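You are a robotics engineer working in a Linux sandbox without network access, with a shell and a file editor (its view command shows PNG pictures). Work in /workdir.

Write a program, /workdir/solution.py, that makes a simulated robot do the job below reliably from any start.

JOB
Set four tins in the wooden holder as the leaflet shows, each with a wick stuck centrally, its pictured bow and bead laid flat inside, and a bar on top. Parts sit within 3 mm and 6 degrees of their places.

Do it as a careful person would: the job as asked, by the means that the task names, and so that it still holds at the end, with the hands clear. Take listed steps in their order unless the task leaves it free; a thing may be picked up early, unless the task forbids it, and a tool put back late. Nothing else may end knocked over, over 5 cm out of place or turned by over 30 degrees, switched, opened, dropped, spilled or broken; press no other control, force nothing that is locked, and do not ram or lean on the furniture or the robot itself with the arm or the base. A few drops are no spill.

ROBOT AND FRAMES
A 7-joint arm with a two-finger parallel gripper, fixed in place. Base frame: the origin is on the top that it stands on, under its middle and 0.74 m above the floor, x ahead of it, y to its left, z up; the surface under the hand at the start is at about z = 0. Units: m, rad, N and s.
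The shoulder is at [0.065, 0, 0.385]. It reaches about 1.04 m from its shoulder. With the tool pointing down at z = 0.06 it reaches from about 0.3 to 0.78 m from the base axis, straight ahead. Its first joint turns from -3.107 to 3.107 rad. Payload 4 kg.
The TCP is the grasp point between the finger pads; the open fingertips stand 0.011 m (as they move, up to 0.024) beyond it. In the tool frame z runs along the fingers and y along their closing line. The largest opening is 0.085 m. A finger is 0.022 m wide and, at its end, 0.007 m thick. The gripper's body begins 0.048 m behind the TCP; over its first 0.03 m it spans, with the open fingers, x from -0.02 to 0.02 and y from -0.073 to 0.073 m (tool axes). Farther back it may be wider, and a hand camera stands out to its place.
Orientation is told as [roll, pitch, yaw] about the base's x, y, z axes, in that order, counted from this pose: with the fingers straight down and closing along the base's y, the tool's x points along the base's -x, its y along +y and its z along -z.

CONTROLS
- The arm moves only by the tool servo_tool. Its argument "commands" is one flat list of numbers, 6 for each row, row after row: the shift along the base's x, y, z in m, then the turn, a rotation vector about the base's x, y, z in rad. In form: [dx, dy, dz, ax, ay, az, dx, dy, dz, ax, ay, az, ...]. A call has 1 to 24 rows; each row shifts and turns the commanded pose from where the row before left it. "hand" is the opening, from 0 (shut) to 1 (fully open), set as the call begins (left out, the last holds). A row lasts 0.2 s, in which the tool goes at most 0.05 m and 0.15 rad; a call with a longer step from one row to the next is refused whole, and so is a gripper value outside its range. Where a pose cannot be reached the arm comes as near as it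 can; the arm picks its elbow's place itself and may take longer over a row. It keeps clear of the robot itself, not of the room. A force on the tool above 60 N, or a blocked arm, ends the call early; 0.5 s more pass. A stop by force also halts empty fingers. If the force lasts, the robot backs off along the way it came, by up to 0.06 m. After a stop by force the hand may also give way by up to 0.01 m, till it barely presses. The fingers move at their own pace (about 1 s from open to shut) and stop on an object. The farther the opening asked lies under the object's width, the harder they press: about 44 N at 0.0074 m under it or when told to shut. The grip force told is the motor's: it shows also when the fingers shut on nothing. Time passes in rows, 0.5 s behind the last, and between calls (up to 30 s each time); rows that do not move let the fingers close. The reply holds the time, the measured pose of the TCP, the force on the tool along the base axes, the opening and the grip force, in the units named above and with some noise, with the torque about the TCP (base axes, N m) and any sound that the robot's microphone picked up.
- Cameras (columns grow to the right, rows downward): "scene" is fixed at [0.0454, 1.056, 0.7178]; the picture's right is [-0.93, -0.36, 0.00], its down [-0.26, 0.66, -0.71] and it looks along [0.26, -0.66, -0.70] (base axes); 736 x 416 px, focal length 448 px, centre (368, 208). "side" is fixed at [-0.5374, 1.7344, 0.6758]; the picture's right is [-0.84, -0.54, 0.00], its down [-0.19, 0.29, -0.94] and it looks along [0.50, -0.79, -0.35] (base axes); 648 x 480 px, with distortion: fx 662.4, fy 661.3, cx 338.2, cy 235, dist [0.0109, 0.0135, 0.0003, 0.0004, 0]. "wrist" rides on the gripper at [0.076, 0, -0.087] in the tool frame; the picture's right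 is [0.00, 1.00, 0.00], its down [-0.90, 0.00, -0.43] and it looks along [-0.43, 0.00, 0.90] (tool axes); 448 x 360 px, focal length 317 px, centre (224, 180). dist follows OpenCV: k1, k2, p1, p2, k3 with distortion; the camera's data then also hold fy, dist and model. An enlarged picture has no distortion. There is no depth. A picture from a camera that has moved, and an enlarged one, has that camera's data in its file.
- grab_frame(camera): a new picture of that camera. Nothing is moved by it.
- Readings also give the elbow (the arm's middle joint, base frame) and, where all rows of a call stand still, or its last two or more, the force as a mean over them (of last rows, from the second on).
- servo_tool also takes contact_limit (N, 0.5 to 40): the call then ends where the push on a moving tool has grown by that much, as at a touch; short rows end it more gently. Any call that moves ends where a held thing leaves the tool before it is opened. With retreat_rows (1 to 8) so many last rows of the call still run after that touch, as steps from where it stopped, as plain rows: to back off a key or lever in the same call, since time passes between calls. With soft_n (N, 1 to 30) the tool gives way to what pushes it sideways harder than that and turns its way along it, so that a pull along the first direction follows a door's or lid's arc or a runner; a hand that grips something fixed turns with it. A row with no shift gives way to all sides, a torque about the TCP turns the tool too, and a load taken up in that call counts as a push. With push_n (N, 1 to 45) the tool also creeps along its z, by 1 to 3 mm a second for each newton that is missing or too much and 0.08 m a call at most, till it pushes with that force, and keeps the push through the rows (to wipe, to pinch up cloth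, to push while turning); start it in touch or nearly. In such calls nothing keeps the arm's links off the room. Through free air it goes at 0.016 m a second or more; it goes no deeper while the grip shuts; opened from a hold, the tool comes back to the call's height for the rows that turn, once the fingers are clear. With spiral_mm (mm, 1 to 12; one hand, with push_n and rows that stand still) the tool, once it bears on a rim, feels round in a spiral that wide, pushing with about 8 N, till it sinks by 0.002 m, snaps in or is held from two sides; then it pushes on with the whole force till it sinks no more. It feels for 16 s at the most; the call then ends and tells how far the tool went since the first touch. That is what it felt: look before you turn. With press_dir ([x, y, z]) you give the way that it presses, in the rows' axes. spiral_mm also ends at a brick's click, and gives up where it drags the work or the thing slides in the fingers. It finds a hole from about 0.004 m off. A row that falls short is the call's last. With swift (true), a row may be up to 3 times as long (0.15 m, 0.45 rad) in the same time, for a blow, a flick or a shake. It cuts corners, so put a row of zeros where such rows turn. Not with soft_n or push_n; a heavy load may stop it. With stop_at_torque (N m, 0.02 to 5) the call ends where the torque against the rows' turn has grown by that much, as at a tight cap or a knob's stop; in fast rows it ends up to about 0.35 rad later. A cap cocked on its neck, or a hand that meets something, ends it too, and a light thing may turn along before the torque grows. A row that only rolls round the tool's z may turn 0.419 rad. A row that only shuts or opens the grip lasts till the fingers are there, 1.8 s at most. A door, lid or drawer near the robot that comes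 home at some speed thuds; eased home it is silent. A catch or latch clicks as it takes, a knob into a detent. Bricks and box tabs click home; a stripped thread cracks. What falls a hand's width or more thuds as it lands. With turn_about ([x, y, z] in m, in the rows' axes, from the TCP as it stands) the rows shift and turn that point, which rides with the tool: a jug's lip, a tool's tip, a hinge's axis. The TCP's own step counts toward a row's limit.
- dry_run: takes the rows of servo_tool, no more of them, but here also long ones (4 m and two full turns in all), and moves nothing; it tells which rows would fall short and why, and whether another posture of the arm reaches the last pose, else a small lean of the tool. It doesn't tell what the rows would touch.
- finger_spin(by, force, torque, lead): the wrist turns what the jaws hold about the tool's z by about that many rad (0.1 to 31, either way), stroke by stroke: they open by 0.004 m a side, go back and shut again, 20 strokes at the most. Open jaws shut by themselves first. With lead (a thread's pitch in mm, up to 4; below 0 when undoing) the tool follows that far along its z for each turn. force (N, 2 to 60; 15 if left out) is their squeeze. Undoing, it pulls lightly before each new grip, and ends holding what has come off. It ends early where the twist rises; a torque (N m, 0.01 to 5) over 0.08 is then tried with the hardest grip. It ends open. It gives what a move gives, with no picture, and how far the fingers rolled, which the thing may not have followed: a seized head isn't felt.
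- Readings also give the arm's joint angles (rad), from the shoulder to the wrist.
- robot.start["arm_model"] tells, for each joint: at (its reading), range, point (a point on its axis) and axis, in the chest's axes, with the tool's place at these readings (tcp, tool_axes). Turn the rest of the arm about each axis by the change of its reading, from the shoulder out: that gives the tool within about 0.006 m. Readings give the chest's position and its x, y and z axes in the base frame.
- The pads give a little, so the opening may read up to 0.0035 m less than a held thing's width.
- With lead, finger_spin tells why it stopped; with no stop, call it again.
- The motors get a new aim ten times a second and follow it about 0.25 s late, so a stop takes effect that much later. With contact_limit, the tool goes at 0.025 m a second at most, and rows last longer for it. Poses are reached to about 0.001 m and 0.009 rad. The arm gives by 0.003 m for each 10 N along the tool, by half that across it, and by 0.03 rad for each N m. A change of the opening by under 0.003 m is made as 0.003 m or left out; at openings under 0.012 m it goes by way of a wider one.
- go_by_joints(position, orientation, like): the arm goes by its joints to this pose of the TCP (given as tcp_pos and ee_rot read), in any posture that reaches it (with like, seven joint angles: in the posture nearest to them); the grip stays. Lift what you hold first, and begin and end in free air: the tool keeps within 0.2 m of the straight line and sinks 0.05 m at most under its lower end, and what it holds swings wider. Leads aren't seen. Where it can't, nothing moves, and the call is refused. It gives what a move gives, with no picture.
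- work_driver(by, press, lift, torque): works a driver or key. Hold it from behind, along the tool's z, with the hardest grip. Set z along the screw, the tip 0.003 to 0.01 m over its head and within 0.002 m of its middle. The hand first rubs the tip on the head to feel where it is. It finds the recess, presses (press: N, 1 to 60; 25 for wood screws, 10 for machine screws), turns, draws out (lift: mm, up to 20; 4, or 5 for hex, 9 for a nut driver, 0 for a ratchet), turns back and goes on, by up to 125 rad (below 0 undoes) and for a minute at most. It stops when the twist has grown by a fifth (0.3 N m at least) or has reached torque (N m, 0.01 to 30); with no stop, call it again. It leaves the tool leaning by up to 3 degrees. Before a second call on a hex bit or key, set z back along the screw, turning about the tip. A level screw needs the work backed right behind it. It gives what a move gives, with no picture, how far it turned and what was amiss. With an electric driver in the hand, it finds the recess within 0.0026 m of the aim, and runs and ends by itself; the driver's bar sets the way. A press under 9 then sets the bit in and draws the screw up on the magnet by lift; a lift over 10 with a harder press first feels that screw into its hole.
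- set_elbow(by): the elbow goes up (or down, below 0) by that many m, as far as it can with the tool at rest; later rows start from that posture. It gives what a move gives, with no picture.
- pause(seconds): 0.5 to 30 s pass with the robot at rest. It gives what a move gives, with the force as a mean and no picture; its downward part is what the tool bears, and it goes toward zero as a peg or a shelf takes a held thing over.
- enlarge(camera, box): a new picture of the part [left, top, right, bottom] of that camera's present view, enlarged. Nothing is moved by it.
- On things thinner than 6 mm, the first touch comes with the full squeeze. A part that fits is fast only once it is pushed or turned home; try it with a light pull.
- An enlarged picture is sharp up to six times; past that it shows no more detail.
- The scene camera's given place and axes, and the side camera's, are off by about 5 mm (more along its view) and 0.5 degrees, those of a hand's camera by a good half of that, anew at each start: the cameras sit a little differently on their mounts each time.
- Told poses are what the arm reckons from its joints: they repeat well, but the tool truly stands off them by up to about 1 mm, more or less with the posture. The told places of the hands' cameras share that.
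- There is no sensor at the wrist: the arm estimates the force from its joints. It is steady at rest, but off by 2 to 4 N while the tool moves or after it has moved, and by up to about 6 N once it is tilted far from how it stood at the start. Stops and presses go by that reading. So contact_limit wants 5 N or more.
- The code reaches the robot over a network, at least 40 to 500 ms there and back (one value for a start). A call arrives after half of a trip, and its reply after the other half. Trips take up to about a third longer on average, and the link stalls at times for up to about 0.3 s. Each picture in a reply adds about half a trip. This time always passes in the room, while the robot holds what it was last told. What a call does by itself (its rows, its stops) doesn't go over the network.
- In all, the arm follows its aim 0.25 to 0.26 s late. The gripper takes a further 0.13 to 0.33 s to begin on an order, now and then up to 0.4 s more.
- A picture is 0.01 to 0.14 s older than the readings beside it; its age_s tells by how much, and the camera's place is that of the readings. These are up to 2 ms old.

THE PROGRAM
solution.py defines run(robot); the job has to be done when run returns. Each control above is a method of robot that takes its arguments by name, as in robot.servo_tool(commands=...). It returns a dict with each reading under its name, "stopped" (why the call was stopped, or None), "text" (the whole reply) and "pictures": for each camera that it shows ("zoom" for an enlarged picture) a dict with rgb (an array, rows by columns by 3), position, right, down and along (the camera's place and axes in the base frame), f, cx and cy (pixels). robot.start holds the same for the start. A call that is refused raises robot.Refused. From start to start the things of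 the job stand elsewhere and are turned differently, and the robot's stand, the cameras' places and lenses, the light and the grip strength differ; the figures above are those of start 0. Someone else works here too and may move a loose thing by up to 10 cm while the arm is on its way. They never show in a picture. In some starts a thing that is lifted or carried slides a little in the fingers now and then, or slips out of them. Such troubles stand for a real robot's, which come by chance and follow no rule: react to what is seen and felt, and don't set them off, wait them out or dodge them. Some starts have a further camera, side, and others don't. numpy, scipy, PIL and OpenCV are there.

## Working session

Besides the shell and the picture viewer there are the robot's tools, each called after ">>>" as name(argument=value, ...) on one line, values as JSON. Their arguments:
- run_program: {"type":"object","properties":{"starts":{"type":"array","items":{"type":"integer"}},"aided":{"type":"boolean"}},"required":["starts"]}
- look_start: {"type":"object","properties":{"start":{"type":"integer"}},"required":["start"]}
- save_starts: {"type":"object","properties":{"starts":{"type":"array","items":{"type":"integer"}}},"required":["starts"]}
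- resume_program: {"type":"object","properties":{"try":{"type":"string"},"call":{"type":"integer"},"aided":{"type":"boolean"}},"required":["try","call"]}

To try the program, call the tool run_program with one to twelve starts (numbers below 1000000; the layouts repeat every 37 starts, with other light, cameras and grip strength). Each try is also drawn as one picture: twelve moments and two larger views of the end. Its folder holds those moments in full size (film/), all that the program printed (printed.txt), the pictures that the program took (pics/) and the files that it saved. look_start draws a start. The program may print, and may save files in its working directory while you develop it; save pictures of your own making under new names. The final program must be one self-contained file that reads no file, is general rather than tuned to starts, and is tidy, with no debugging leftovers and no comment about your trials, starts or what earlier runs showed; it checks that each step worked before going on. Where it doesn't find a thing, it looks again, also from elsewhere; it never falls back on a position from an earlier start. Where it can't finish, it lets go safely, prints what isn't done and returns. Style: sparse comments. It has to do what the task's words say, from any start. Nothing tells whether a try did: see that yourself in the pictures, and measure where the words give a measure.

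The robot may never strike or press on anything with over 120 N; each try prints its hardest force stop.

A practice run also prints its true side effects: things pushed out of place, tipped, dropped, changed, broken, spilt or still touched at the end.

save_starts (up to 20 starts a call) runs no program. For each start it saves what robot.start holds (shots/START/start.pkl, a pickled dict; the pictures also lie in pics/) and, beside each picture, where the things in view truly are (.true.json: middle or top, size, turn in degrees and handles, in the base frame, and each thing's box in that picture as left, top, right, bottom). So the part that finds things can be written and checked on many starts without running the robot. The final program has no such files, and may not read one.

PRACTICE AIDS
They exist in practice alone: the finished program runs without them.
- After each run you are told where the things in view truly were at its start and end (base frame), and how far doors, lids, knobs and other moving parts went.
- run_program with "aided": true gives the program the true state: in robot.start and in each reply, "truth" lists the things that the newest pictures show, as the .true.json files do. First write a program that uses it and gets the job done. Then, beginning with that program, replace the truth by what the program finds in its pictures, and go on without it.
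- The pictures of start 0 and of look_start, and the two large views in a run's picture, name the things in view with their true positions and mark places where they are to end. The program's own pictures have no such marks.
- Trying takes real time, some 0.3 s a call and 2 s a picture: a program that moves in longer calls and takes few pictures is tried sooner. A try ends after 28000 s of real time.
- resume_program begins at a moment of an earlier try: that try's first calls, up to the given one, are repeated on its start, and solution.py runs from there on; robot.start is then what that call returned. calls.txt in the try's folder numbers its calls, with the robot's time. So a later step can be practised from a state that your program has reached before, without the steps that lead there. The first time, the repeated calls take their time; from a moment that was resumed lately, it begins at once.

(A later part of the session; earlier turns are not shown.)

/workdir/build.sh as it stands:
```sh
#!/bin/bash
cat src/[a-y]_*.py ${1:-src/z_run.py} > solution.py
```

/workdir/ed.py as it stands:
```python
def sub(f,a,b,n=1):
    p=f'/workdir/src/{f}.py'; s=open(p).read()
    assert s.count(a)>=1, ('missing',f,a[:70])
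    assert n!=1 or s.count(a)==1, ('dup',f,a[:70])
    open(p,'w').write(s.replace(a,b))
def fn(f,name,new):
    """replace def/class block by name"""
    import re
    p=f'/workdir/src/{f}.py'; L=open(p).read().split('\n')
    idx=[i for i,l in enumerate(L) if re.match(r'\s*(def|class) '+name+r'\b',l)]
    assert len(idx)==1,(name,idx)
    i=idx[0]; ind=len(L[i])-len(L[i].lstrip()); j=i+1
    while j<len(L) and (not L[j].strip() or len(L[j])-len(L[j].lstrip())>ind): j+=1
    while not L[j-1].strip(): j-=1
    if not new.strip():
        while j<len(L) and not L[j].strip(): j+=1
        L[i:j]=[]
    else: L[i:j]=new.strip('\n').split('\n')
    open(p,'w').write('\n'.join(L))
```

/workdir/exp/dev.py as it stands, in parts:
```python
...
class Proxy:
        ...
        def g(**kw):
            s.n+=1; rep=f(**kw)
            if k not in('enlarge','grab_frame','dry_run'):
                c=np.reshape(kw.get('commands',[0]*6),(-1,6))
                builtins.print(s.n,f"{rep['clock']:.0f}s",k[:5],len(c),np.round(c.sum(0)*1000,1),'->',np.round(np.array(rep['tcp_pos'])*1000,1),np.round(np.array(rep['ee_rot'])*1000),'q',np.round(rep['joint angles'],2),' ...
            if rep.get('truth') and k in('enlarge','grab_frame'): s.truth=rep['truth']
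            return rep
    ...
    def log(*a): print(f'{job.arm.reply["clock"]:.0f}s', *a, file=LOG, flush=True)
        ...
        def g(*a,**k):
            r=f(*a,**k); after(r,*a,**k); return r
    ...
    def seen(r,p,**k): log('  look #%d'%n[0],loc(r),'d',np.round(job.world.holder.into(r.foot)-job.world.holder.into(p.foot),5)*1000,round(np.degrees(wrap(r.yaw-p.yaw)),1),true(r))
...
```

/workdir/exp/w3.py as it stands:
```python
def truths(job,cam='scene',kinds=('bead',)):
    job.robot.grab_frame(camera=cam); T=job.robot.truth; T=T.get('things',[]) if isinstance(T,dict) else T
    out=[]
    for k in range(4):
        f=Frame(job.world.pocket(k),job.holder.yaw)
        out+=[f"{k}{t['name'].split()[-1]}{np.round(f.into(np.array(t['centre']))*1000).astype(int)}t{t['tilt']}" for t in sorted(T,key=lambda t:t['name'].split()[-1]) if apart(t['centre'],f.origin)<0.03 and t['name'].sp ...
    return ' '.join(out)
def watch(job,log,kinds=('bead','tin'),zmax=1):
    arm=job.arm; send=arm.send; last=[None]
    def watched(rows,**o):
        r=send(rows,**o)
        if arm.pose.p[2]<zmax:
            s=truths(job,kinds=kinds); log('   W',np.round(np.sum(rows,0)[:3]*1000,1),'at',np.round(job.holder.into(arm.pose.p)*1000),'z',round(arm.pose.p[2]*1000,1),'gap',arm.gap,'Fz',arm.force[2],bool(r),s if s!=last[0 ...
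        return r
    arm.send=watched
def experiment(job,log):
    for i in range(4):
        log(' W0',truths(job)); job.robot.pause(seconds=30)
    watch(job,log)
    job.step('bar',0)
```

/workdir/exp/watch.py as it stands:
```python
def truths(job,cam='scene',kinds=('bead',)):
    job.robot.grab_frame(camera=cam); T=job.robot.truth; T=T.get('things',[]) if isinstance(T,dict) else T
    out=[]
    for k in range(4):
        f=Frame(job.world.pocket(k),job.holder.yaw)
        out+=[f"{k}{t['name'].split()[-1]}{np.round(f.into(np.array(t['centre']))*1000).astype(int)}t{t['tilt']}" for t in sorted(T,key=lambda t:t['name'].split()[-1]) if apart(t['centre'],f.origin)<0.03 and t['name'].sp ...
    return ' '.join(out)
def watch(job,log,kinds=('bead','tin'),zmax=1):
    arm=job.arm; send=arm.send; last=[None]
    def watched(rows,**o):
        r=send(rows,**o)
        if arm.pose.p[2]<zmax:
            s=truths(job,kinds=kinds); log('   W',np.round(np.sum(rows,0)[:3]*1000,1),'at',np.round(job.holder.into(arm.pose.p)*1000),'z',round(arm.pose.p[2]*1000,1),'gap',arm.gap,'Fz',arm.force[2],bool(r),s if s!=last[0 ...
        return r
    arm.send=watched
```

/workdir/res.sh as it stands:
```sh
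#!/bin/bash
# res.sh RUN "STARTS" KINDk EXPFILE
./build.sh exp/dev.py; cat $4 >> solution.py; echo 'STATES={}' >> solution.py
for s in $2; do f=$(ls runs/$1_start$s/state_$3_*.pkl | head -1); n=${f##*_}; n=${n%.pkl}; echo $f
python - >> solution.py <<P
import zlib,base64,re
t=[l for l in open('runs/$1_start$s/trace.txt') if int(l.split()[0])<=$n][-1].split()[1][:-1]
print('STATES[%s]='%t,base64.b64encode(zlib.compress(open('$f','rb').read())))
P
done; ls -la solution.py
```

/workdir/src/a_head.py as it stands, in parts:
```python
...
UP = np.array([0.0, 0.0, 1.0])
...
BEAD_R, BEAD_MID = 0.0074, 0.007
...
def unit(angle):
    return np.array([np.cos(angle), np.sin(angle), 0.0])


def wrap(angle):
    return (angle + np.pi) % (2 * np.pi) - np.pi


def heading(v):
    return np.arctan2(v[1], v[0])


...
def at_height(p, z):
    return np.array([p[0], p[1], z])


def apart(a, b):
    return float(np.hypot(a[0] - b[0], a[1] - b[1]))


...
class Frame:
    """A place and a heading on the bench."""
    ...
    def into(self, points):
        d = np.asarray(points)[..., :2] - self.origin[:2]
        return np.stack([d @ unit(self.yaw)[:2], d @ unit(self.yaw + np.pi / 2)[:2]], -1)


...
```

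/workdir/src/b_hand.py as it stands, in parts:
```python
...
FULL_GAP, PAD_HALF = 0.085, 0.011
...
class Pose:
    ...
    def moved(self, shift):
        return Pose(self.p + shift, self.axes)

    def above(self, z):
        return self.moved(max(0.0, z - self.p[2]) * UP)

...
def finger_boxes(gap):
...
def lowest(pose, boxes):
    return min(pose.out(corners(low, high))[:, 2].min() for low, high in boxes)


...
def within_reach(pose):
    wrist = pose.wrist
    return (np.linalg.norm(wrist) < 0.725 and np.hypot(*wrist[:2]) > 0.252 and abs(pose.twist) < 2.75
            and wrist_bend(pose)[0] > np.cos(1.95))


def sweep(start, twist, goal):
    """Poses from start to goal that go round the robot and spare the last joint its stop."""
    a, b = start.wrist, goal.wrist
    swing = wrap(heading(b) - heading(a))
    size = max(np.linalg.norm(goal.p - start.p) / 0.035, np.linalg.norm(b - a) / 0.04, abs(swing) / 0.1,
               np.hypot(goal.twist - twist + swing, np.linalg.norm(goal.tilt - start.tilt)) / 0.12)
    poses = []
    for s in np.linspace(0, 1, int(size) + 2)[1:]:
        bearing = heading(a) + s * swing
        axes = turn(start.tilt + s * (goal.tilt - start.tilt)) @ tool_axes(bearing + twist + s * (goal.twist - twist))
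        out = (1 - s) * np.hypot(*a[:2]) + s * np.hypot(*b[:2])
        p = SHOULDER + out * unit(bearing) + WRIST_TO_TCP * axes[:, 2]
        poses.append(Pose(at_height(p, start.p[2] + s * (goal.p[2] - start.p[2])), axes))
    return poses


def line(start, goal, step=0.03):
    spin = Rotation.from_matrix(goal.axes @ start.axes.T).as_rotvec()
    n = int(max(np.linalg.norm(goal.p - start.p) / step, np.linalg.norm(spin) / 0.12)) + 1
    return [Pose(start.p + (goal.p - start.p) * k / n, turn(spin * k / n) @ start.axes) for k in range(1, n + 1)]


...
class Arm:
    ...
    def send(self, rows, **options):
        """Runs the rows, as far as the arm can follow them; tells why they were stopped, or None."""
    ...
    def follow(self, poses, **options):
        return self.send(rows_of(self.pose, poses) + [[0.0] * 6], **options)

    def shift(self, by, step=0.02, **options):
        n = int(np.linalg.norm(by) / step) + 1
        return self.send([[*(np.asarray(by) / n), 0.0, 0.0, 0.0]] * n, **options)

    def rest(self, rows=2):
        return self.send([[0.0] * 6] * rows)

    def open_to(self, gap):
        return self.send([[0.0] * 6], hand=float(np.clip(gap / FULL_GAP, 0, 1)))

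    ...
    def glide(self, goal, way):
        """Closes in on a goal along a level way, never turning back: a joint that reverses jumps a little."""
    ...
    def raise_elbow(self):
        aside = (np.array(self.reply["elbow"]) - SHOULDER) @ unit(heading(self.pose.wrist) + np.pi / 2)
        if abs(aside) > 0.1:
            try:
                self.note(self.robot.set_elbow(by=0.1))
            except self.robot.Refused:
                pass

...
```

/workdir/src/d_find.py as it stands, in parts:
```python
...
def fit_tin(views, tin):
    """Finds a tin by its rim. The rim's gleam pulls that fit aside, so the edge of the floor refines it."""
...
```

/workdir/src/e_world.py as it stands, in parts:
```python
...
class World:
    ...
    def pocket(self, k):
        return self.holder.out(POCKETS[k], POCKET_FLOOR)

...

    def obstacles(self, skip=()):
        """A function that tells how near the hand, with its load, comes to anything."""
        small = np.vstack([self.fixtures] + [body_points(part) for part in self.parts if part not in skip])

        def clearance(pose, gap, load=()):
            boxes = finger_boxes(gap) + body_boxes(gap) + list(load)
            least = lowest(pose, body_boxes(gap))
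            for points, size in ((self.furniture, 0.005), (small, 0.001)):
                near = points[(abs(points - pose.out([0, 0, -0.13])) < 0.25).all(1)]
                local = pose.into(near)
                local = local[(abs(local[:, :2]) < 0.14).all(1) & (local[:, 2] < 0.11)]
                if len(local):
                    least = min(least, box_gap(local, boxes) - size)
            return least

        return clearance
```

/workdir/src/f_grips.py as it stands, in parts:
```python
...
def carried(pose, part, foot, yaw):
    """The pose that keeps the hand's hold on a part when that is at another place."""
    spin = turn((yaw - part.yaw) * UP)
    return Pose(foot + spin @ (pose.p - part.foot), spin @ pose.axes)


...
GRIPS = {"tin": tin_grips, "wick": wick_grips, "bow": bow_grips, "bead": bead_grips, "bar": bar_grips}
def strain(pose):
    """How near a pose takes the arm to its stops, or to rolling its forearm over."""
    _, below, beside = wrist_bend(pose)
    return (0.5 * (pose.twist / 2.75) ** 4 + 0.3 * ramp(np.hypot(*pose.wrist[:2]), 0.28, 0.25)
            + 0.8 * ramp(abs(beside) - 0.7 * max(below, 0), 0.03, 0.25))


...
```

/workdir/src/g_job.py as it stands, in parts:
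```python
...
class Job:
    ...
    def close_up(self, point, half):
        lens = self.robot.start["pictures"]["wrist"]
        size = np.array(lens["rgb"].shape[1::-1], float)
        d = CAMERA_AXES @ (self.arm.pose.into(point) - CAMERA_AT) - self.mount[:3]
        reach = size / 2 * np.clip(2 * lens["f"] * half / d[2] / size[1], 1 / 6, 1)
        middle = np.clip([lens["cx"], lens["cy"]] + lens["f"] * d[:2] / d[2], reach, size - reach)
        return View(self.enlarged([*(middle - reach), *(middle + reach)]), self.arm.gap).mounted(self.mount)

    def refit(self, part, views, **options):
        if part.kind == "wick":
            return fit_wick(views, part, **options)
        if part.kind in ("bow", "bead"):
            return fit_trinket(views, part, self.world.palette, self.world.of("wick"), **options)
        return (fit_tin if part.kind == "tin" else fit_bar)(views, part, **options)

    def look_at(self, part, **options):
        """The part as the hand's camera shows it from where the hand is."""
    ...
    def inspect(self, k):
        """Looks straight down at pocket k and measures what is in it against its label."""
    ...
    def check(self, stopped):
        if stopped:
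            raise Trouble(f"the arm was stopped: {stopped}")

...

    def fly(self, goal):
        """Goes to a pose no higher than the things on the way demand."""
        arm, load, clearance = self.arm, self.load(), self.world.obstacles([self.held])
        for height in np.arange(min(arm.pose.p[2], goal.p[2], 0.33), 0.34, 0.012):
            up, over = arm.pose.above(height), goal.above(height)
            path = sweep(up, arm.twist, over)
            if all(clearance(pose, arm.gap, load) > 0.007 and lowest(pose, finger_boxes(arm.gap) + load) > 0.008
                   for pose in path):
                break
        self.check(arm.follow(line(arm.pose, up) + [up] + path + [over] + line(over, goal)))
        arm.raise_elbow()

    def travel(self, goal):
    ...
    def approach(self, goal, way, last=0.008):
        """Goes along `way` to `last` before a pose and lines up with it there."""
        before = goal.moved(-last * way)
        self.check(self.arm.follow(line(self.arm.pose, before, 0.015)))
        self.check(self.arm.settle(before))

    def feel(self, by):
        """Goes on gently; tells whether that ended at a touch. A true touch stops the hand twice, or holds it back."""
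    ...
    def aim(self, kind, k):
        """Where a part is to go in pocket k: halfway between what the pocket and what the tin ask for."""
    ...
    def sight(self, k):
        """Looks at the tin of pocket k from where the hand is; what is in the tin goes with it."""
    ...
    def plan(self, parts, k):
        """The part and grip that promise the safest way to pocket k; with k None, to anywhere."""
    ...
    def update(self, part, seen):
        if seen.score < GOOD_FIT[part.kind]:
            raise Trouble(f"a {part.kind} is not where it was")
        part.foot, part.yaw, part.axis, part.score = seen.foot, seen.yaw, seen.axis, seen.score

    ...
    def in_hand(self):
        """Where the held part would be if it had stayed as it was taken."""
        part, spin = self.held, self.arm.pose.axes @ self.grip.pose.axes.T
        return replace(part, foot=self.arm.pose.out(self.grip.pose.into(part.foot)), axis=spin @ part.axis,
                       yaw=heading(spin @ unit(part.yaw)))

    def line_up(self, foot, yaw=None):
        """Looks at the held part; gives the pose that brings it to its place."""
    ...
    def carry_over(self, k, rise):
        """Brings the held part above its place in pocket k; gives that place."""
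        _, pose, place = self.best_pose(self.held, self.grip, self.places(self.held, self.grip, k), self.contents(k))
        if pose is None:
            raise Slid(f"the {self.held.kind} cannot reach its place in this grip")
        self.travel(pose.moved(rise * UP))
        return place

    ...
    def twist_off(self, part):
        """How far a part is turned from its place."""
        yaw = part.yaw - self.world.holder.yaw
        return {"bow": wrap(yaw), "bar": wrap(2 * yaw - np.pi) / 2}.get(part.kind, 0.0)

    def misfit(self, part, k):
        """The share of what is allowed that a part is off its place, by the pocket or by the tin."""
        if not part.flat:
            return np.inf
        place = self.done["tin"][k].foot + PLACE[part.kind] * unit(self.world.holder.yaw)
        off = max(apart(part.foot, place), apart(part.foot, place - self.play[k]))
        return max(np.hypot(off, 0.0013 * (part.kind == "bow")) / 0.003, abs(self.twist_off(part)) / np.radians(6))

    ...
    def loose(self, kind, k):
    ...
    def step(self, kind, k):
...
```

```bash
cd /workdir && grep -E " W|INSPECT" runs/045_start3/log.txt | tr -s ' ' | sed 's/| tin.*| bead/bead/; s/bow\[[^t]*t[0-9]*//' | cut -c1-200
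```

```text
1116s W0 0bead[-15 -1]t0 1bead[-15 -1]t0 2bead[-13 0]t0
1116s W0 0bead[-15 -1]t0 1bead[-15 -1]t0 2bead[-13 0]t0
1116s W0 0bead[-15 -1]t0 1bead[-15 -1]t0 2bead[-13 0]t0
1116s W0 0bead[-15 -1]t0 1bead[-15 -1]t0 2bead[-13 0]t0
1242s W [0. 0. 0.] at [-76. -28.] z 101.2 gap 0.0256 Fz -1.1 False 0bead[-15 -1]t0 0tin[-1 -1]t0 1bead[-15 -1]t0 1tin[-1 0]t0 2bead[-13 0]t0 2tin[0 0]t0 3tin[-1 0]t0
1247s W [239. 132. -7.7] at [163. 104.] z 94.0 gap 0.0256 Fz -2.6 False =
1249s W [ -0.8 0. -51.5] at [163. 105.] z 42.3 gap 0.0256 Fz -0.5 False =
1251s W [ -0.5 -0.3 -13.8] at [162. 104.] z 28.3 gap 0.0256 Fz -0.6 False =
1252s W [0.1 0.5 0.1] at [162. 105.] z 28.8 gap 0.0256 Fz -1.4 False =
1254s W [ 0.3 -0.2 -0.1] at [162. 105.] z 28.8 gap 0.0256 Fz -1.4 False =
1256s W [0. 0. 0.] at [162. 105.] z 28.9 gap 0.014 Fz -1.1 False =
1257s W [0. 0. 0.] at [162. 105.] z 28.9 gap 0.014 Fz -1.1 False =
1258s W [ 0. 0. 12.] at [162. 104.] z 40.8 gap 0.014 Fz -1.5 False =
1260s W [ 0. 0. 30.] at [162. 104.] z 70.7 gap 0.014 Fz -3.4 False =
1263s W [-210.2 -61.3 30.2] at [-48. 43.] z 100.6 gap 0.014 Fz -0.9 False 0bead[-15 -1]t0 0tin[-1 -1]t0 1bead[-13 -5]t32 1tin[0 0]t0 2bead[-13 0]t0 2tin[0 0]t0 3tin[-1 0]t0
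1267s W [-0.3 0.1 -6.9] at [-48. 43.] z 93.6 gap 0.014 Fz -1.8 False =
1269s W [ 0. 0. -16.] at [-48. 44.] z 76.8 gap 0.014 Fz -0.7 False =
1271s W [ 0.5 -0.6 -12.9] at [-48. 43.] z 64.5 gap 0.014 Fz -1.1 False =
1272s W [ 0.2 0.3 -0.3] at [-48. 43.] z 64.7 gap 0.014 Fz -1.2 False =
1273s W [ 0.2 0.3 -0.4] at [-47. 44.] z 63.4 gap 0.014 Fz -1.7 False =
1274s W [-0.2 -0.3 0.2] at [-47. 44.] z 63.7 gap 0.014 Fz -1.6 False =
1276s W [-0.5 -0.8 -6.8] at [-48. 43.] z 57.9 gap 0.014 Fz 0.4 False 0bead[-15 -1]t0 0tin[-1 0]t0 1bead[-13 -5]t32 1tin[0 0]t0 2bead[-13 0]t0 2tin[0 0]t0 3tin[-1 0]t0
1278s W [0. 0. 0.] at [-49. 42.] z 57.3 gap 0.0216 Fz -1.2 False 0bead[-15 -1]t0 0tin[0 0]t0 1bead[-13 -5]t32 1tin[0 0]t0 2bead[-13 0]t0 2tin[0 0]t0 3tin[-1 0]t0
1279s W [0. 0. 0.] at [-49. 42.] z 57.4 gap 0.0216 Fz -1.2 False =
1281s W [-0. 0.1 65. ] at [-48. 42.] z 122.1 gap 0.0216 Fz -2.0 False =
1283s W [0. 0. 0.] at [-48. 43.] z 121.5 gap 0.0852 Fz -1.7 False =
1286s W [ -8.8 -30.2 -20.5] at [-57. 12.] z 101.1 gap 0.0852 Fz -0.7 False =
1286s INSPECT #5 0 bead [-14.83 -0.61] 0.0 m0.77 s0.96 t0 | bar [-2.16 -0.52] 0.5 m0.74 s0.99 t0
1289s W [ 0. 0. 40.] at [-57. 12.] z 141.4 gap 0.0852 Fz -1.1 False =
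1290s W [ 0. 0. 58.6] at [-57. 12.] z 200.4 gap 0.0852 Fz -1.7 False =
```

```bash
cd /workdir && python - <<'E'
from ed import *
fn('g_job','fly','''
    def fly(self, goal):
        """Goes to a pose no higher than the things on the way demand."""
        arm, load, clearance = self.arm, self.load(), self.world.obstacles([self.held], berth=0.008)
        for height in np.arange(min(arm.pose.p[2], goal.p[2], 0.33), 0.34, 0.012):
            up, over = arm.pose.above(height), goal.above(height)
            if all(clearance(pose, arm.gap, load) > 0.007 and lowest(pose, finger_boxes(arm.gap) + load) > 0.012
                   for steps in (1, 3) for pose in sweep(up, arm.twist, over, steps)):
                break
        self.check(arm.follow(line(arm.pose, up) + [up] + sweep(up, arm.twist, over) + [over] + line(over, goal)))
        arm.raise_elbow()
''')
sub('b_hand','def sweep(start, twist, goal):','def sweep(start, twist, goal, steps=1):')
sub('b_hand','np.linspace(0, 1, int(size) + 2)[1:]','np.linspace(0, 1, steps * (int(size) + 1) + 1)[1:]')
sub('b_hand','spare the last joint its stop."""','spare the last joint its stop, so many to a row."""')
sub('e_world','def obstacles(self, skip=()):','def obstacles(self, skip=(), berth=0.001):')
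sub('e_world','(small, 0.001)','(small, berth)')
E
cat exp/watch.py > exp/w3.py && cat >> exp/w3.py <<'E'
def experiment(job,log):
    arm=job.arm; send=arm.send; cur=[0]
    def watched(rows,**o):
        r=send(rows,**o); k=cur[0]; f=Frame(job.world.pocket(k),job.holder.yaw)
        if arm.pose.p[2]<0.058 and apart(arm.pose.p,f.origin)<0.02:
            t=job.done['tin'][k]; b=job.done['bow'][k]; v=job.close_up(b.middle-0.004*unit(f.yaw),0.027)
            t=fit_tin([v],t); b=job.refit(b,[v])
            log('   W',np.round(np.sum(rows,0)[:3]*1000,1),'at',f.into(arm.pose.p)*1000,'z',round(arm.pose.p[2]*1000,1),'gap',arm.gap,'Fz',arm.force[2],bool(r),'tin',f.into(t.foot)*1000,'bow',(f.into(b.foot)-f.into(t.foot))*1000,round(np.degrees(job.twist_off(b)),1))
        return r
    arm.send=watched
    for k in range(4):
        cur[0]=k; job.inspect(k); job.step('bead',k)
E
./res.sh 043 "3" bead0 exp/w3.py
```

```text
runs/043_start3/state_bead0_582.pkl
-rw-r--r-- 1 agent agent 605182 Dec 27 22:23 solution.py
```

>>> resume_program(try="043_start3", call=582, aided=true)

```text
start 3: the program ran to its end; ended at 1082 s after 193 calls; force stops 0; side effects: none; picture: runs/046_start3/film.png
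truly, at the start (base frame, m): unwicked tin middle [0.12, 0.551, 0.013], turned -132.0 degrees; tabbed wick middle [0.37, 0.138, 0.027], turned 128.0 degrees; puffy black bow middle [0.292, 0.302, 0.008], turned -86.0 degrees; large yellow bead middle [0.245, 0.261, 0.011], turned -96.0 degrees; wick bar middle [0.38, 0.756, 0.006], turned -162.0 degrees; unwicked tin middle [0.225, 0.766, 0.013], turned 167.0 degrees; tabbed wick middle [0.174, 0.402, 0.027], turned 73.0 degrees; puffy red bow middle [0.209, 0.31, 0.008], turned -111.0 degrees; large green bead middle [0.329, 0.252, 0.011], turned -96.0 degrees; wick bar middle [0.405, 0.669, 0.006], turned -27.0 degrees; unwicked tin middle [0.305, 0.59, 0.013], turned 101.0 degrees; tabbed wick middle [0.148, 0.476, 0.027], turned -62.0 degrees; puffy blue bow middle [0.334, 0.298, 0.008], turned -96.0 degrees; large pink bead middle [0.204, 0.265, 0.011], turned -96.0 degrees; wick bar middle [0.448, 0.555, 0.006], turned -121.0 degrees; unwicked tin middle [0.108, 0.66, 0.013], turned 0.0 degrees
truly, at the end (base frame, m): unwicked tin middle [0.332, 0.493, 0.019], turned -162.0 degrees; tabbed wick middle [0.33, 0.492, 0.035], turned -170.0 degrees; puffy black bow middle [0.344, 0.492, 0.013], turned -90.0 degrees; large yellow bead middle [0.319, 0.498, 0.015], turned -164.0 degrees; wick bar middle [0.38, 0.756, 0.006], turned -162.0 degrees; unwicked tin middle [0.24, 0.408, 0.019], turned 153.0 degrees; tabbed wick middle [0.33, 0.408, 0.035], turned 87.0 degrees; puffy red bow middle [0.344, 0.411, 0.013], turned -86.0 degrees; large green bead middle [0.318, 0.407, 0.016], turned -148.0 degrees; wick bar middle [0.405, 0.669, 0.006], turned -27.0 degrees; unwicked tin middle [0.332, 0.408, 0.019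], turned 102.0 degrees; tabbed wick middle [0.237, 0.408, 0.035], turned -46.0 degrees; puffy blue bow middle [0.251, 0.494, 0.013], turned -94.0 degrees; large pink bead middle [0.224, 0.493, 0.016], turned -172.0 degrees; wick bar middle [0.448, 0.555, 0.006], turned -121.0 degrees; unwicked tin middle [0.239, 0.493, 0.019], turned -20.0 degrees
Not done: bow 1, bow 3, bead 2, bar 1, bar 2, bar 3, bar 4
real 118
```

```bash
cd /workdir && grep -E " W|INSPECT|!!" runs/046_start3/log.txt | tr -s ' ' | sed 's/ s[01]\.[0-9]*//g; s/ 0.0 m/ m/g' | cut -c1-190
```

```text
875s INSPECT #1 0 | tin [-0.25 -0.34] m0.14 t0 | wick [-2.69 0.35] m0.90 | bow [10.55 0.7 ] -0.2 m0.73 t0
900s W [ 0.6 -0.5 -60.9] at [-6.31 -0.59] z 41.4 gap 0.0144 Fz -1.2 False tin [-0.36 -0.32] bow [10.82 0.95] -0.8
901s W [-0.4 -0. 0. ] at [-6.31 -0.69] z 41.3 gap 0.0144 Fz -1.5 False tin [-0.39 -0.4 ] bow [10.84 0.92] -1.3
903s W [-1.9 -0. 0. ] at [-9.21 -0.29] z 41.3 gap 0.0144 Fz -1.3 False tin [-0.34 -0.05] bow [10.75 1. ] -0.5
904s W [ 0. 0. -9.] at [-8.51 -0.09] z 38.6 gap 0.0144 Fz 0.3 True tin [-0.31 -0.32] bow [10.76 0.95] -1.3
906s W [ 0. 0. -6.3] at [-8.51 -0.09] z 38.6 gap 0.0144 Fz 1.1 True tin [-0.32 -0.37] bow [10.86 0.94] -1.3
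909s W [0. 0. 0.] at [-9.01 -0.59] z 39.1 gap 0.014 Fz -1.2 False tin [-0.44 -0.08] bow [11.68 1.71] -2.3
910s W [0. 0. 0.] at [-8.91 -0.59] z 39.2 gap 0.014 Fz -1.2 False tin [-0.41 -0.13] bow [11.64 1.75] -2.3
912s W [0. 0. 0.] at [-8.81 -0.59] z 39.2 gap 0.0168 Fz -1.2 False tin [-0.58 -0.13] bow [11.7 1.52] -3.3
913s W [0. 0. 0.] at [-8.81 -0.59] z 39.2 gap 0.0168 Fz -1.3 False tin [-0.51 -0.14] bow [11.65 1.55] -3.0
916s W [ 1.5 0. 12. ] at [-7.51 -0.19] z 50.9 gap 0.0172 Fz -1.8 False tin [-0.63 -0.23] bow [11.62 1.43] -4.0
922s INSPECT #18 0 | tin [-0.45 -0.37] m0.20 t0 | wick [-2.81 0.47] m0.95 | bow [11.25 1.07] -3.8 m1.02 t0 | bead [-15.46 -0.33] m0.96 t0
926s INSPECT #20 1 | tin [0.5 0.01] m0.17 t0 | wick [-1.32 -0.15] m0.61 t0 | bow [11.77 -0.54] -0.1 m0.93 t0
952s W [ -0.6 0.1 -60.9] at [-5.71 -0.61] z 41.7 gap 0.0144 Fz -2.0 False tin [0.45 0.24] bow [11.18 -0.54] -0.3
953s W [-0.4 -0. 0. ] at [-5.51 -0.51] z 42.0 gap 0.0144 Fz -2.1 False tin [0.51 0.31] bow [11.14 -0.58] -0.6
954s W [-1.3 -0. 0. ] at [-7.11 0.29] z 42.0 gap 0.0144 Fz -1.6 False tin [0.59 0.11] bow [11.16 -0.59] -0.6
956s W [ 0. 0. -9.] at [-6.91 0.59] z 38.8 gap 0.0144 Fz -0.7 True tin [0.81 0.16] bow [11.19 -0.61] -0.7
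958s W [ 0. 0. -5.8] at [-7.41 -0.31] z 38.6 gap 0.0144 Fz -0.4 True tin [0.41 0.23] bow [11.2 -0.62] -0.4
961s W [0. 0. 0.] at [-7.21 -0.21] z 38.7 gap 0.0148 Fz -0.3 False tin [ 0.1 -0.05] bow [11.17 -0.69] -0.4
962s W [0. 0. 0.] at [-7.11 -0.21] z 38.8 gap 0.0148 Fz -0.3 False tin [ 0.08 -0.07] bow [11.18 -0.67] -0.3
963s W [0. 0. 0.] at [-7.11 -0.21] z 38.8 gap 0.0148 Fz -0.5 False tin [ 0.07 -0.07] bow [11.19 -0.67] -0.3
965s W [0. 0. 0.] at [-7.11 -0.21] z 38.8 gap 0.0148 Fz -0.2 False tin [ 0.06 -0.06] bow [11.18 -0.66] -0.1
967s W [0. 0. 0.] at [-7.11 -0.21] z 38.8 gap 0.018 Fz -0.4 False tin [0.08 0.03] bow [11.19 -0.74] -0.2
968s W [0. 0. 0.] at [-7.11 -0.21] z 38.8 gap 0.018 Fz -0.2 False tin [ 0.07 -0.07] bow [11.21 -0.74] -0.4
970s W [ 1.5 0. 12. ] at [-5.81 -0.51] z 50.8 gap 0.018 Fz -2.8 False tin [ 0.19 -0.21] bow [11.1 -0.62] -0.1
977s INSPECT #39 1 | tin [ 0.12 -0.43] m0.15 t0 | wick [-1.76 -0.76] m0.64 t0 | bow [11.38 -1.12] -0.1 m0.89 t0 | bead [-12.62 4.98] minf t38
981s INSPECT #41 2 | tin [ 0.07 -0.49] m0.17 t0 | wick [-1.71 -0.12] m0.60 t0 | bow [11.4 0.55] 0.3 m0.86 t0
1005s W [ 0. -0.1 -60.1] at [-5.83 -0.21] z 41.3 gap 0.0144 Fz -1.1 False tin [ 0.07 -0.23] bow [11.66 0.98] 0.2
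1007s W [-0.4 -0. 0. ] at [-5.73 -0.11] z 41.6 gap 0.0144 Fz -1.1 False tin [ 0.1 -0.2] bow [11.63 0.94] -0.1
1008s W [-1.4 -0. 0. ] at [-7.63 0.39] z 41.5 gap 0.0144 Fz -1.4 False tin [ 0.17 -0.2 ] bow [11.39 0.93] 0.2
1010s W [ 0. 0. -9.] at [-7.33 -0.01] z 38.5 gap 0.0144 Fz 0.1 True tin [ 0.22 -0.28] bow [11.47 1.05] -0.2
1012s W [ 0. 0. -6.] at [-7.23 0.19] z 38.5 gap 0.0144 Fz -1.1 True tin [ 0.18 -0.23] bow [11.62 1.28] 0.3
1015s W [0. 0. 0.] at [-7.73 -0.41] z 38.7 gap 0.0156 Fz -1.3 False tin [0.16 0.58] bow [12.26 2.91] 4.5
1016s W [0. 0. 0.] at [-7.53 -0.41] z 38.8 gap 0.0156 Fz -1.2 False tin [-0.01 0.52] bow [12.2 3.07] 5.4
1018s W [ 1.5 0. 12. ] at [-5.93 -0.41] z 50.3 gap 0.0156 Fz 0.4 False tin [0.24 0.22] bow [12.09 2.97] 4.6
1026s INSPECT #56 2 | tin [-0.21 0.36] m0.14 t0 | wick [-1.97 0.73] m0.70 t0 | bow [11.94 3.35] 4.3 m1.48 t0 | bead [-13.66 -0.12] m0.36 t0
1030s INSPECT #58 3 | tin [0.27 0.54] m0.20 t0 | wick [-1.9 0.64] m0.72 t0 | bow [11.21 1.11] 2.7 m0.84
1051s W [ -0.3 0.3 -60.3] at [-5.83 0.71] z 42.3 gap 0.0136 Fz -1.3 False tin [0.6 0.57] bow [11.11 0.45] 2.0
1053s W [-0.4 -0. 0. ] at [-5.83 0.71] z 42.4 gap 0.0136 Fz -1.1 False tin [0.6 0.56] bow [11.13 0.43] 1.9
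1054s W [-1.1 -0. 0. ] at [-6.93 1.21] z 42.6 gap 0.0136 Fz -1.2 False tin [0.6 0.49] bow [11.05 0.47] 2.1
1056s W [-0.1 -0. 0. ] at [-6.93 1.21] z 42.5 gap 0.0136 Fz -1.2 False tin [0.52 0.52] bow [11.13 0.45] 2.1
1057s W [-0.1 -0. 0. ] at [-6.93 1.21] z 42.5 gap 0.0136 Fz -1.2 False tin [0.53 0.53] bow [11.12 0.45] 2.0
1058s W [-0.1 -0. 0. ] at [-8.03 0.91] z 42.2 gap 0.0136 Fz -0.7 False tin [0.33 0.53] bow [11.02 0.46] 2.2
1060s W [ 0. 0. -9.] at [-7.83 1.51] z 39.1 gap 0.0136 Fz 0.8 True tin [0.52 0.55] bow [10.99 0.35] 0.8
1062s W [ 0. 0. -5.9] at [-7.73 1.21] z 39.2 gap 0.0136 Fz -0.2 True tin [0.54 0.64] bow [10.93 0.42] 0.6
1065s W [0. 0. 0.] at [-7.33 1.01] z 39.4 gap 0.0136 Fz -0.3 False tin [-0.01 0.72] bow [11.33 0.4 ] 1.2
1066s W [0. 0. 0.] at [-7.33 1.01] z 39.4 gap 0.0136 Fz -0.2 False tin [-0.01 0.71] bow [11.19 0.32] -0.2
1068s W [0. 0. 0.] at [-7.33 1.01] z 39.4 gap 0.016 Fz -0.4 False tin [-0.12 0.71] bow [11.19 0.44] 1.3
1070s W [0. 0. 0.] at [-7.33 1.01] z 39.4 gap 0.016 Fz -0.2 False tin [-0.09 0.71] bow [11.28 0.42] 1.2
1072s W [ 1.5 0. 12. ] at [-6.43 0.61] z 51.6 gap 0.016 Fz -1.2 False tin [-0.09 0.65] bow [11.16 0.45] 1.5
1079s INSPECT #78 3 | tin [-0.14 0.46] m0.16 t0 | wick [-2.5 0.61] m0.86 t0 | bow [10.77 1. ] 1.9 m0.72 | bead [-14.6 1.19] m0.78
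!! Not done: bow 1, bow 3, bead 2, bar 1, bar 2, bar 3, bar 4
!! real 118
```

```bash
cd /workdir && cat > exp/w4.py <<'E'
import random
PARS=[(0.0015,(0.003,)),(0.0015,(0.001,0.0016,0.003)),(0.0025,(0.003,)),(0.0007,(0.003,))]
def put_bead(self,k):
    arm,way=self.arm,-unit(self.world.holder.yaw); drop,steps=PAR
    self.carry_over(k,0.064); self.sight(k)
    goal=self.line_up(self.aim('bead',k)+drop*UP)
    self.check(arm.shift(at_height(goal.p-0.0016*way-arm.pose.p,0.0)))
    self.approach(goal.moved(-0.0016*way),-UP,0.0)
    self.check(arm.glide(goal,way))
    t=self.sight(k); seen=self.look_at(self.in_hand()); f=Frame(self.world.pocket(k),self.holder.yaw)
    before,self.held=arm.gap,None; G=[before]; z=arm.pose.p[2]-goal.p[2]
    for w in steps:
        c=arm.reply['clock']; arm.open_to(before+w); G+=[round(arm.reply['clock']-c,2)]; arm.rest(1); G+=[arm.gap]
        if arm.gap>max(before+0.0006,2*BEAD_R+0.0004): break
    LOGF('  W',PAR,'dz',round(z*1000,1),'tin',f.into(t.foot)*1000,'bead',f.into(seen.foot)*1000,G)
    self.check(arm.shift(0.012*UP-0.0015*way,0.003)); self.check(arm.shift(0.058*UP,0.012))
    return at_height(seen.foot,self.aim('bead',k)[2]),0.0
Job.put_bead=put_bead
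_bg=bead_grips
GRIPS['bead']=lambda b,w:[replace(g,squeeze=0.0122) for g in _bg(b,w)]
def experiment(job,log):
    globals()['LOGF']=log; n=0
    for k in range(4):
        job.inspect(k)
        for i in range(3):
            globals()['PAR']=PARS[n%len(PARS)]; n+=1
            if i==0: job.step('bead',k)
            else:
                b=job.done['bead'][k]
                if not b.flat or job.misfit(b,k)>1: break
                way=unit(job.holder.yaw); g=min((g for g in GRIPS['bead'](b,job.world) if g.direct and within_reach(g.pose)),key=lambda g:-g.pose.axes[:,2]@way*50+strain(g.pose))
                g.pose=carried(g.pose,b,b.foot,b.yaw+wrap(job.holder.yaw-heading(g.pose.axes[:,2])))
                job.arm.open_to(0.0175); job.travel(g.pose.moved(0.06*UP)); p=replace(b); job.update(b,job.look_at(b)); g.pose=carried(g.pose,p,b.foot,b.yaw)
                job.approach(g.pose,-UP,0.02); job.feel(g.pose.p-job.arm.pose.p); job.arm.open_to(g.squeeze); job.arm.rest(2); job.held,job.grip=b,g; g.pose=job.arm.pose
                job.arm.shift(0.06*UP,0.01); log('  W regrip',job.arm.gap)
                b.foot,b.yaw=job.put_bead(k); job.inspect(k)
E
./res.sh 043 "2 3 8" bead0 exp/w4.py
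```

```text
runs/043_start2/state_bead0_578.pkl
runs/043_start3/state_bead0_582.pkl
runs/043_start8/state_bead0_565.pkl
-rw-r--r-- 1 agent agent 1609694 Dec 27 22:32 solution.py
```

>>> resume_program(try="043_start3", call=582, aided=true)

```text
start 3: the program ran to its end; ended at 1155 s after 226 calls; force stops 0; side effects: none; picture: runs/047_start3/film.png
truly, at the start (base frame, m): unwicked tin middle [0.12, 0.551, 0.013], turned -132.0 degrees; tabbed wick middle [0.37, 0.138, 0.027], turned 128.0 degrees; puffy black bow middle [0.292, 0.302, 0.008], turned -86.0 degrees; large yellow bead middle [0.245, 0.261, 0.011], turned -96.0 degrees; wick bar middle [0.38, 0.756, 0.006], turned -162.0 degrees; unwicked tin middle [0.225, 0.766, 0.013], turned 167.0 degrees; tabbed wick middle [0.174, 0.402, 0.027], turned 73.0 degrees; puffy red bow middle [0.209, 0.31, 0.008], turned -111.0 degrees; large green bead middle [0.329, 0.252, 0.011], turned -96.0 degrees; wick bar middle [0.405, 0.669, 0.006], turned -27.0 degrees; unwicked tin middle [0.305, 0.59, 0.013], turned 101.0 degrees; tabbed wick middle [0.148, 0.476, 0.027], turned -62.0 degrees; puffy blue bow middle [0.334, 0.298, 0.008], turned -96.0 degrees; large pink bead middle [0.204, 0.265, 0.011], turned -96.0 degrees; wick bar middle [0.448, 0.555, 0.006], turned -121.0 degrees; unwicked tin middle [0.108, 0.66, 0.013], turned 0.0 degrees
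truly, at the end (base frame, m): unwicked tin middle [0.331, 0.494, 0.019], turned -157.0 degrees; tabbed wick middle [0.329, 0.494, 0.035], turned -165.0 degrees; puffy black bow middle [0.344, 0.494, 0.013], turned -85.0 degrees; large yellow bead middle [0.316, 0.496, 0.016], turned -145.0 degrees; wick bar middle [0.38, 0.756, 0.006], turned -162.0 degrees; unwicked tin middle [0.239, 0.407, 0.019], turned 153.0 degrees; tabbed wick middle [0.33, 0.408, 0.035], turned 86.0 degrees; puffy red bow middle [0.344, 0.409, 0.013], turned -90.0 degrees; large green bead middle [0.317, 0.408, 0.015], turned -150.0 degrees; wick bar middle [0.405, 0.669, 0.006], turned -27.0 degrees; unwicked tin middle [0.332, 0.408, 0.019], turned 100.0 degrees; tabbed wick middle [0.237, 0.407, 0.035], turned -47.0 degrees; puffy blue bow middle [0.252, 0.496, 0.013], turned -89.0 degrees; large pink bead middle [0.226, 0.49, 0.015], turned -174.0 degrees; wick bar middle [0.448, 0.555, 0.006], turned -121.0 degrees; unwicked tin middle [0.239, 0.493, 0.019], turned -17.0 degrees
Not done: bow 1, bow 3, bead 1, bead 2, bead 3, bead 4, bar 1, bar 2, bar 3, bar 4
real 136
```

```bash
cd /workdir && grep -E " W|INSPECT|!!" runs/047_start3/log.txt | tr -s ' ' | sed 's/ s[01]\.[0-9]*//g; s/ 0.0 m/ m/g; s/| wick[^|]*//; s/ t0//g' | cut -c1-190
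```

```text
875s INSPECT #1 0 | tin [-0.18 -0.35] m0.13 | bow [10.62 0.7 ] -0.3 m0.74
905s W (0.0015, (0.003,)) dz 0.1 tin [-0.09 -0.33] bead [-14.79 0.42] [0.014, 2.2, 0.0168]
913s INSPECT #8 0 | tin [-0.3 0.38] m0.16 | bow [11.57 2.56] 1.3 m1.21 | bead [-13.95 -3.14] minf t38
917s INSPECT #10 1 | tin [ 0.52 -0.01] m0.17 | bow [11.78 -0.56] -0.1 m0.94
949s W (0.0025, (0.003,)) dz -0.4 tin [0.56 0.39] bead [-13.62 0.29] [0.014, 2.2, 0.0168]
957s INSPECT #17 1 | tin [ 0.36 -0.23] m0.14 | bow [11.62 -0.91] -0.0 m0.92 | bead [-14.04 -0.56] m0.61
971s W regrip 0.0144
984s W (0.0007, (0.003,)) dz -0.6 tin [ 0.4 -0.08] bead [-14.65 0.51] [0.0144, 2.2, 0.0172]
992s INSPECT #24 1 | tin [-0.56 0.14] m0.19 | bow [11.16 -0.41] 1.0 m0.92 | bead [-15.1 0.66] m0.86
1006s W regrip 0.0136
1016s W (0.0015, (0.003,)) dz -0.2 tin [-0.42 0.34] bead [-15.52 1.29] [0.0136, 2.2, 0.0164]
1024s INSPECT #31 1 | tin [-0.39 0.81] m0.30 | bow [11.5 1.11] 4.6 m0.96 | bead [-16.2 2.32] m1.43
1028s INSPECT #33 2 | tin [ 0.02 -0.28] m0.09 | bow [11.35 0.73] 0.1 m0.86
1061s W (0.0015, (0.001, 0.0016, 0.003)) dz 0.4 tin [ 0.17 -0.18] bead [-13.82 -0.34] [0.0144, 2.1, 0.0152, 0.9, 0.0152, 1.4, 0.018]
1070s INSPECT #40 2 | tin [-0.11 0.38] m0.13 | bow [11.91 1.83] 0.1 m1.13 | bead [-14.77 1.03] minf t38
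1076s INSPECT #42 3 | tin [0.2 0.61] m0.21 | bow [11.14 1.18] 2.5 m0.84
1106s W (0.0007, (0.003,)) dz -0.5 tin [0.61 0.77] bead [-14.15 1.03] [0.0136, 2.2, 0.0164]
1117s INSPECT #49 3 | tin [0.3 0.34] m0.15 | bow [11.15 0.75] 2.7 m0.78 | bead [-14.64 0.73] m0.79
1131s W regrip 0.014
1143s W (0.0015, (0.003,)) dz -0.3 tin [-0.06 0.53] bead [-15.57 0.49] [0.014, 2.0, 0.0172]
1152s INSPECT #56 3 | tin [-0.24 0.27] m0.12 | bow [10.64 0.77] 2.3 m0.69 | bead [-15.22 -1.57] m1.02
!! Not done: bow 1, bow 3, bead 1, bead 2, bead 3, bead 4, bar 1, bar 2, bar 3, bar 4
!! real 136
```

```bash
cd /workdir && cat > exp/w5.py <<'E'
def experiment(job,log):
    arm=job.arm; R=job.robot
    b=job.loose('bead',0)[0]; part,g=job.plan([b],0)
    arm.open_to(g.wide); job.travel(g.hover); p=replace(b); job.update(b,job.look_at(b)); g.pose=carried(g.pose,p,b.foot,b.yaw)
    job.approach(g.pose,g.pose.axes[:,2],0.0)
    def poll(gap):
        c=R.grab_frame(camera='wrist').get('clock'); 
        r=R.servo_tool(commands=[0,0,1e-4*(1 if gap>.013 else -1),0,0,0],hand=gap/FULL_GAP); S=[(round(r['clock']-(c or r['clock']),2),round(r['finger_gap']*1000,1),r['grip_force'])]; txt=r['text'][:160]
        for i in range(5):
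            r=R.grab_frame(camera='wrist'); S.append((round(r['clock']-c,2),round(r['finger_gap']*1000,1),r['grip_force']) if 'finger_gap' in r else list(r))
        arm.rest(2); log(' W ask',round(gap*1000,1),S,arm.gap,txt if gap>.013 else '')
    for sq,w in ((0.011,0.001),(0.011,0.003),(0.0122,0.001),(0.0122,0.003),(0.0122,0.002),(0.011,0.0)):
        poll(sq); poll(arm.gap+w); arm.open_to(0.022)
E
./res.sh 043 "3" bead0 exp/w5.py
```

```text
runs/043_start3/state_bead0_582.pkl
-rw-r--r-- 1 agent agent 604435 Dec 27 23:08 solution.py
```

>>> resume_program(try="043_start3", call=582, aided=true)

```text
start 3: the program ran to its end; ended at 945 s after 110 calls; force stops 0; side effects: none; picture: runs/048_start3/film.png
truly, at the start (base frame, m): unwicked tin middle [0.12, 0.551, 0.013], turned -132.0 degrees; tabbed wick middle [0.37, 0.138, 0.027], turned 128.0 degrees; puffy black bow middle [0.292, 0.302, 0.008], turned -86.0 degrees; large yellow bead middle [0.245, 0.261, 0.011], turned -96.0 degrees; wick bar middle [0.38, 0.756, 0.006], turned -162.0 degrees; unwicked tin middle [0.225, 0.766, 0.013], turned 167.0 degrees; tabbed wick middle [0.174, 0.402, 0.027], turned 73.0 degrees; puffy red bow middle [0.209, 0.31, 0.008], turned -111.0 degrees; large green bead middle [0.329, 0.252, 0.011], turned -96.0 degrees; wick bar middle [0.405, 0.669, 0.006], turned -27.0 degrees; unwicked tin middle [0.305, 0.59, 0.013], turned 101.0 degrees; tabbed wick middle [0.148, 0.476, 0.027], turned -62.0 degrees; puffy blue bow middle [0.334, 0.298, 0.008], turned -96.0 degrees; large pink bead middle [0.204, 0.265, 0.011], turned -96.0 degrees; wick bar middle [0.448, 0.555, 0.006], turned -121.0 degrees; unwicked tin middle [0.108, 0.66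, 0.013], turned 0.0 degrees
truly, at the end (base frame, m): unwicked tin middle [0.332, 0.493, 0.019], turned -162.0 degrees; tabbed wick middle [0.33, 0.493, 0.035], turned -170.0 degrees; puffy black bow middle [0.344, 0.493, 0.013], turned -90.0 degrees; large yellow bead middle [0.245, 0.261, 0.011], turned -96.0 degrees; wick bar middle [0.38, 0.756, 0.006], turned -162.0 degrees; unwicked tin middle [0.24, 0.408, 0.019], turned 153.0 degrees; tabbed wick middle [0.33, 0.407, 0.035], turned 86.0 degrees; large green bead middle [0.329, 0.252, 0.011], turned -96.0 degrees; wick bar middle [0.405, 0.669, 0.006], turned -27.0 degrees; unwicked tin middle [0.332, 0.407, 0.019], turned 100.0 degrees; tabbed wick middle [0.238, 0.408, 0.035], turned -47.0 degrees; puffy blue bow middle [0.251, 0.494, 0.013], turned -90.0 degrees; large pink bead middle [0.204, 0.264, 0.011], turned -97.0 degrees; wick bar middle [0.448, 0.555, 0.006], turned -121.0 degrees; unwicked tin middle [0.239, 0.493, 0.019], turned -16.0 degrees; tabbed wick middle [0.237, 0.494, 0.035], turned -55.0 degrees
Not done: bead 1, bead 2, bead 3, bead 4, bar 1, bar 2, bar 3, bar 4
real 42
```

```bash
cd /workdir; grep -E " W|!!" runs/048_start3/log.txt | tr -s ' ' | cut -c1-330; tail -5 runs/048_start3/printed.txt
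```

```text
886s W ask 11.0 [(0.0, 14.0, 17.4), ['stopped', 'text', 'taken', 'truth', 'pictures'], ['stopped', 'text', 'taken', 'truth', 'pictures'], ['stopped', 'text', 'taken', 'truth', 'pictures'], ['stopped', 'text', 'taken', 'truth', 'pictures'], ['stopped', 'text', 'taken', 'truth', 'pictures']] 0.014 
890s W ask 15.0 [(0.0, 14.8, 0.1), ['stopped', 'text', 'taken', 'truth', 'pictures'], ['stopped', 'text', 'taken', 'truth', 'pictures'], ['stopped', 'text', 'taken', 'truth', 'pictures'], ['stopped', 'text', 'taken', 'truth', 'pictures'], ['stopped', 'text', 'taken', 'truth', 'pictures']] 0.0148 clock: 887.7
896s W ask 11.0 [(0.0, 14.0, 17.6), ['stopped', 'text', 'taken', 'truth', 'pictures'], ['stopped', 'text', 'taken', 'truth', 'pictures'], ['stopped', 'text', 'taken', 'truth', 'pictures'], ['stopped', 'text', 'taken', 'truth', 'pictures'], ['stopped', 'text', 'taken', 'truth', 'pictures']] 0.014 
900s W ask 17.0 [(0.0, 16.8, 0.1), ['stopped', 'text', 'taken', 'truth', 'pictures'], ['stopped', 'text', 'taken', 'truth', 'pictures'], ['stopped', 'text', 'taken', 'truth', 'pictures'], ['stopped', 'text', 'taken', 'truth', 'pictures'], ['stopped', 'text', 'taken', 'truth', 'pictures']] 0.0168 clock: 897.7
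906s W ask 12.2 [(0.0, 14.0, 16.0), ['stopped', 'text', 'taken', 'truth', 'pictures'], ['stopped', 'text', 'taken', 'truth', 'pictures'], ['stopped', 'text', 'taken', 'truth', 'pictures'], ['stopped', 'text', 'taken', 'truth', 'pictures'], ['stopped', 'text', 'taken', 'truth', 'pictures']] 0.014 
910s W ask 15.0 [(0.0, 15.2, 0.1), ['stopped', 'text', 'taken', 'truth', 'pictures'], ['stopped', 'text', 'taken', 'truth', 'pictures'], ['stopped', 'text', 'taken', 'truth', 'pictures'], ['stopped', 'text', 'taken', 'truth', 'pictures'], ['stopped', 'text', 'taken', 'truth', 'pictures']] 0.0152 clock: 907.8
916s W ask 12.2 [(0.0, 14.0, 16.1), ['stopped', 'text', 'taken', 'truth', 'pictures'], ['stopped', 'text', 'taken', 'truth', 'pictures'], ['stopped', 'text', 'taken', 'truth', 'pictures'], ['stopped', 'text', 'taken', 'truth', 'pictures'], ['stopped', 'text', 'taken', 'truth', 'pictures']] 0.014 
920s W ask 17.0 [(0.0, 16.8, 0.0), ['stopped', 'text', 'taken', 'truth', 'pictures'], ['stopped', 'text', 'taken', 'truth', 'pictures'], ['stopped', 'text', 'taken', 'truth', 'pictures'], ['stopped', 'text', 'taken', 'truth', 'pictures'], ['stopped', 'text', 'taken', 'truth', 'pictures']] 0.0168 clock: 917.7
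926s W ask 12.2 [(0.0, 14.0, 17.1), ['stopped', 'text', 'taken', 'truth', 'pictures'], ['stopped', 'text', 'taken', 'truth', 'pictures'], ['stopped', 'text', 'taken', 'truth', 'pictures'], ['stopped', 'text', 'taken', 'truth', 'pictures'], ['stopped', 'text', 'taken', 'truth', 'pictures']] 0.014 
930s W ask 16.0 [(0.0, 16.0, 0.1), ['stopped', 'text', 'taken', 'truth', 'pictures'], ['stopped', 'text', 'taken', 'truth', 'pictures'], ['stopped', 'text', 'taken', 'truth', 'pictures'], ['stopped', 'text', 'taken', 'truth', 'pictures'], ['stopped', 'text', 'taken', 'truth', 'pictures']] 0.016 clock: 927.4
936s W ask 11.0 [(0.0, 14.0, 17.0), ['stopped', 'text', 'taken', 'truth', 'pictures'], ['stopped', 'text', 'taken', 'truth', 'pictures'], ['stopped', 'text', 'taken', 'truth', 'pictures'], ['stopped', 'text', 'taken', 'truth', 'pictures'], ['stopped', 'text', 'taken', 'truth', 'pictures']] 0.014 
940s W ask 14.0 [(0.0, 14.0, 0.3), ['stopped', 'text', 'taken', 'truth', 'pictures'], ['stopped', 'text', 'taken', 'truth', 'pictures'], ['stopped', 'text', 'taken', 'truth', 'pictures'], ['stopped', 'text', 'taken', 'truth', 'pictures'], ['stopped', 'text', 'taken', 'truth', 'pictures']] 0.014 clock: 937.7
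!! Not done: bead 1, bead 2, bead 3, bead 4, bar 1, bar 2, bar 3, bar 4
!! real 42
Not done: bead 1, bead 2, bead 3, bead 4, bar 1, bar 2, bar 3, bar 4
real 42
```

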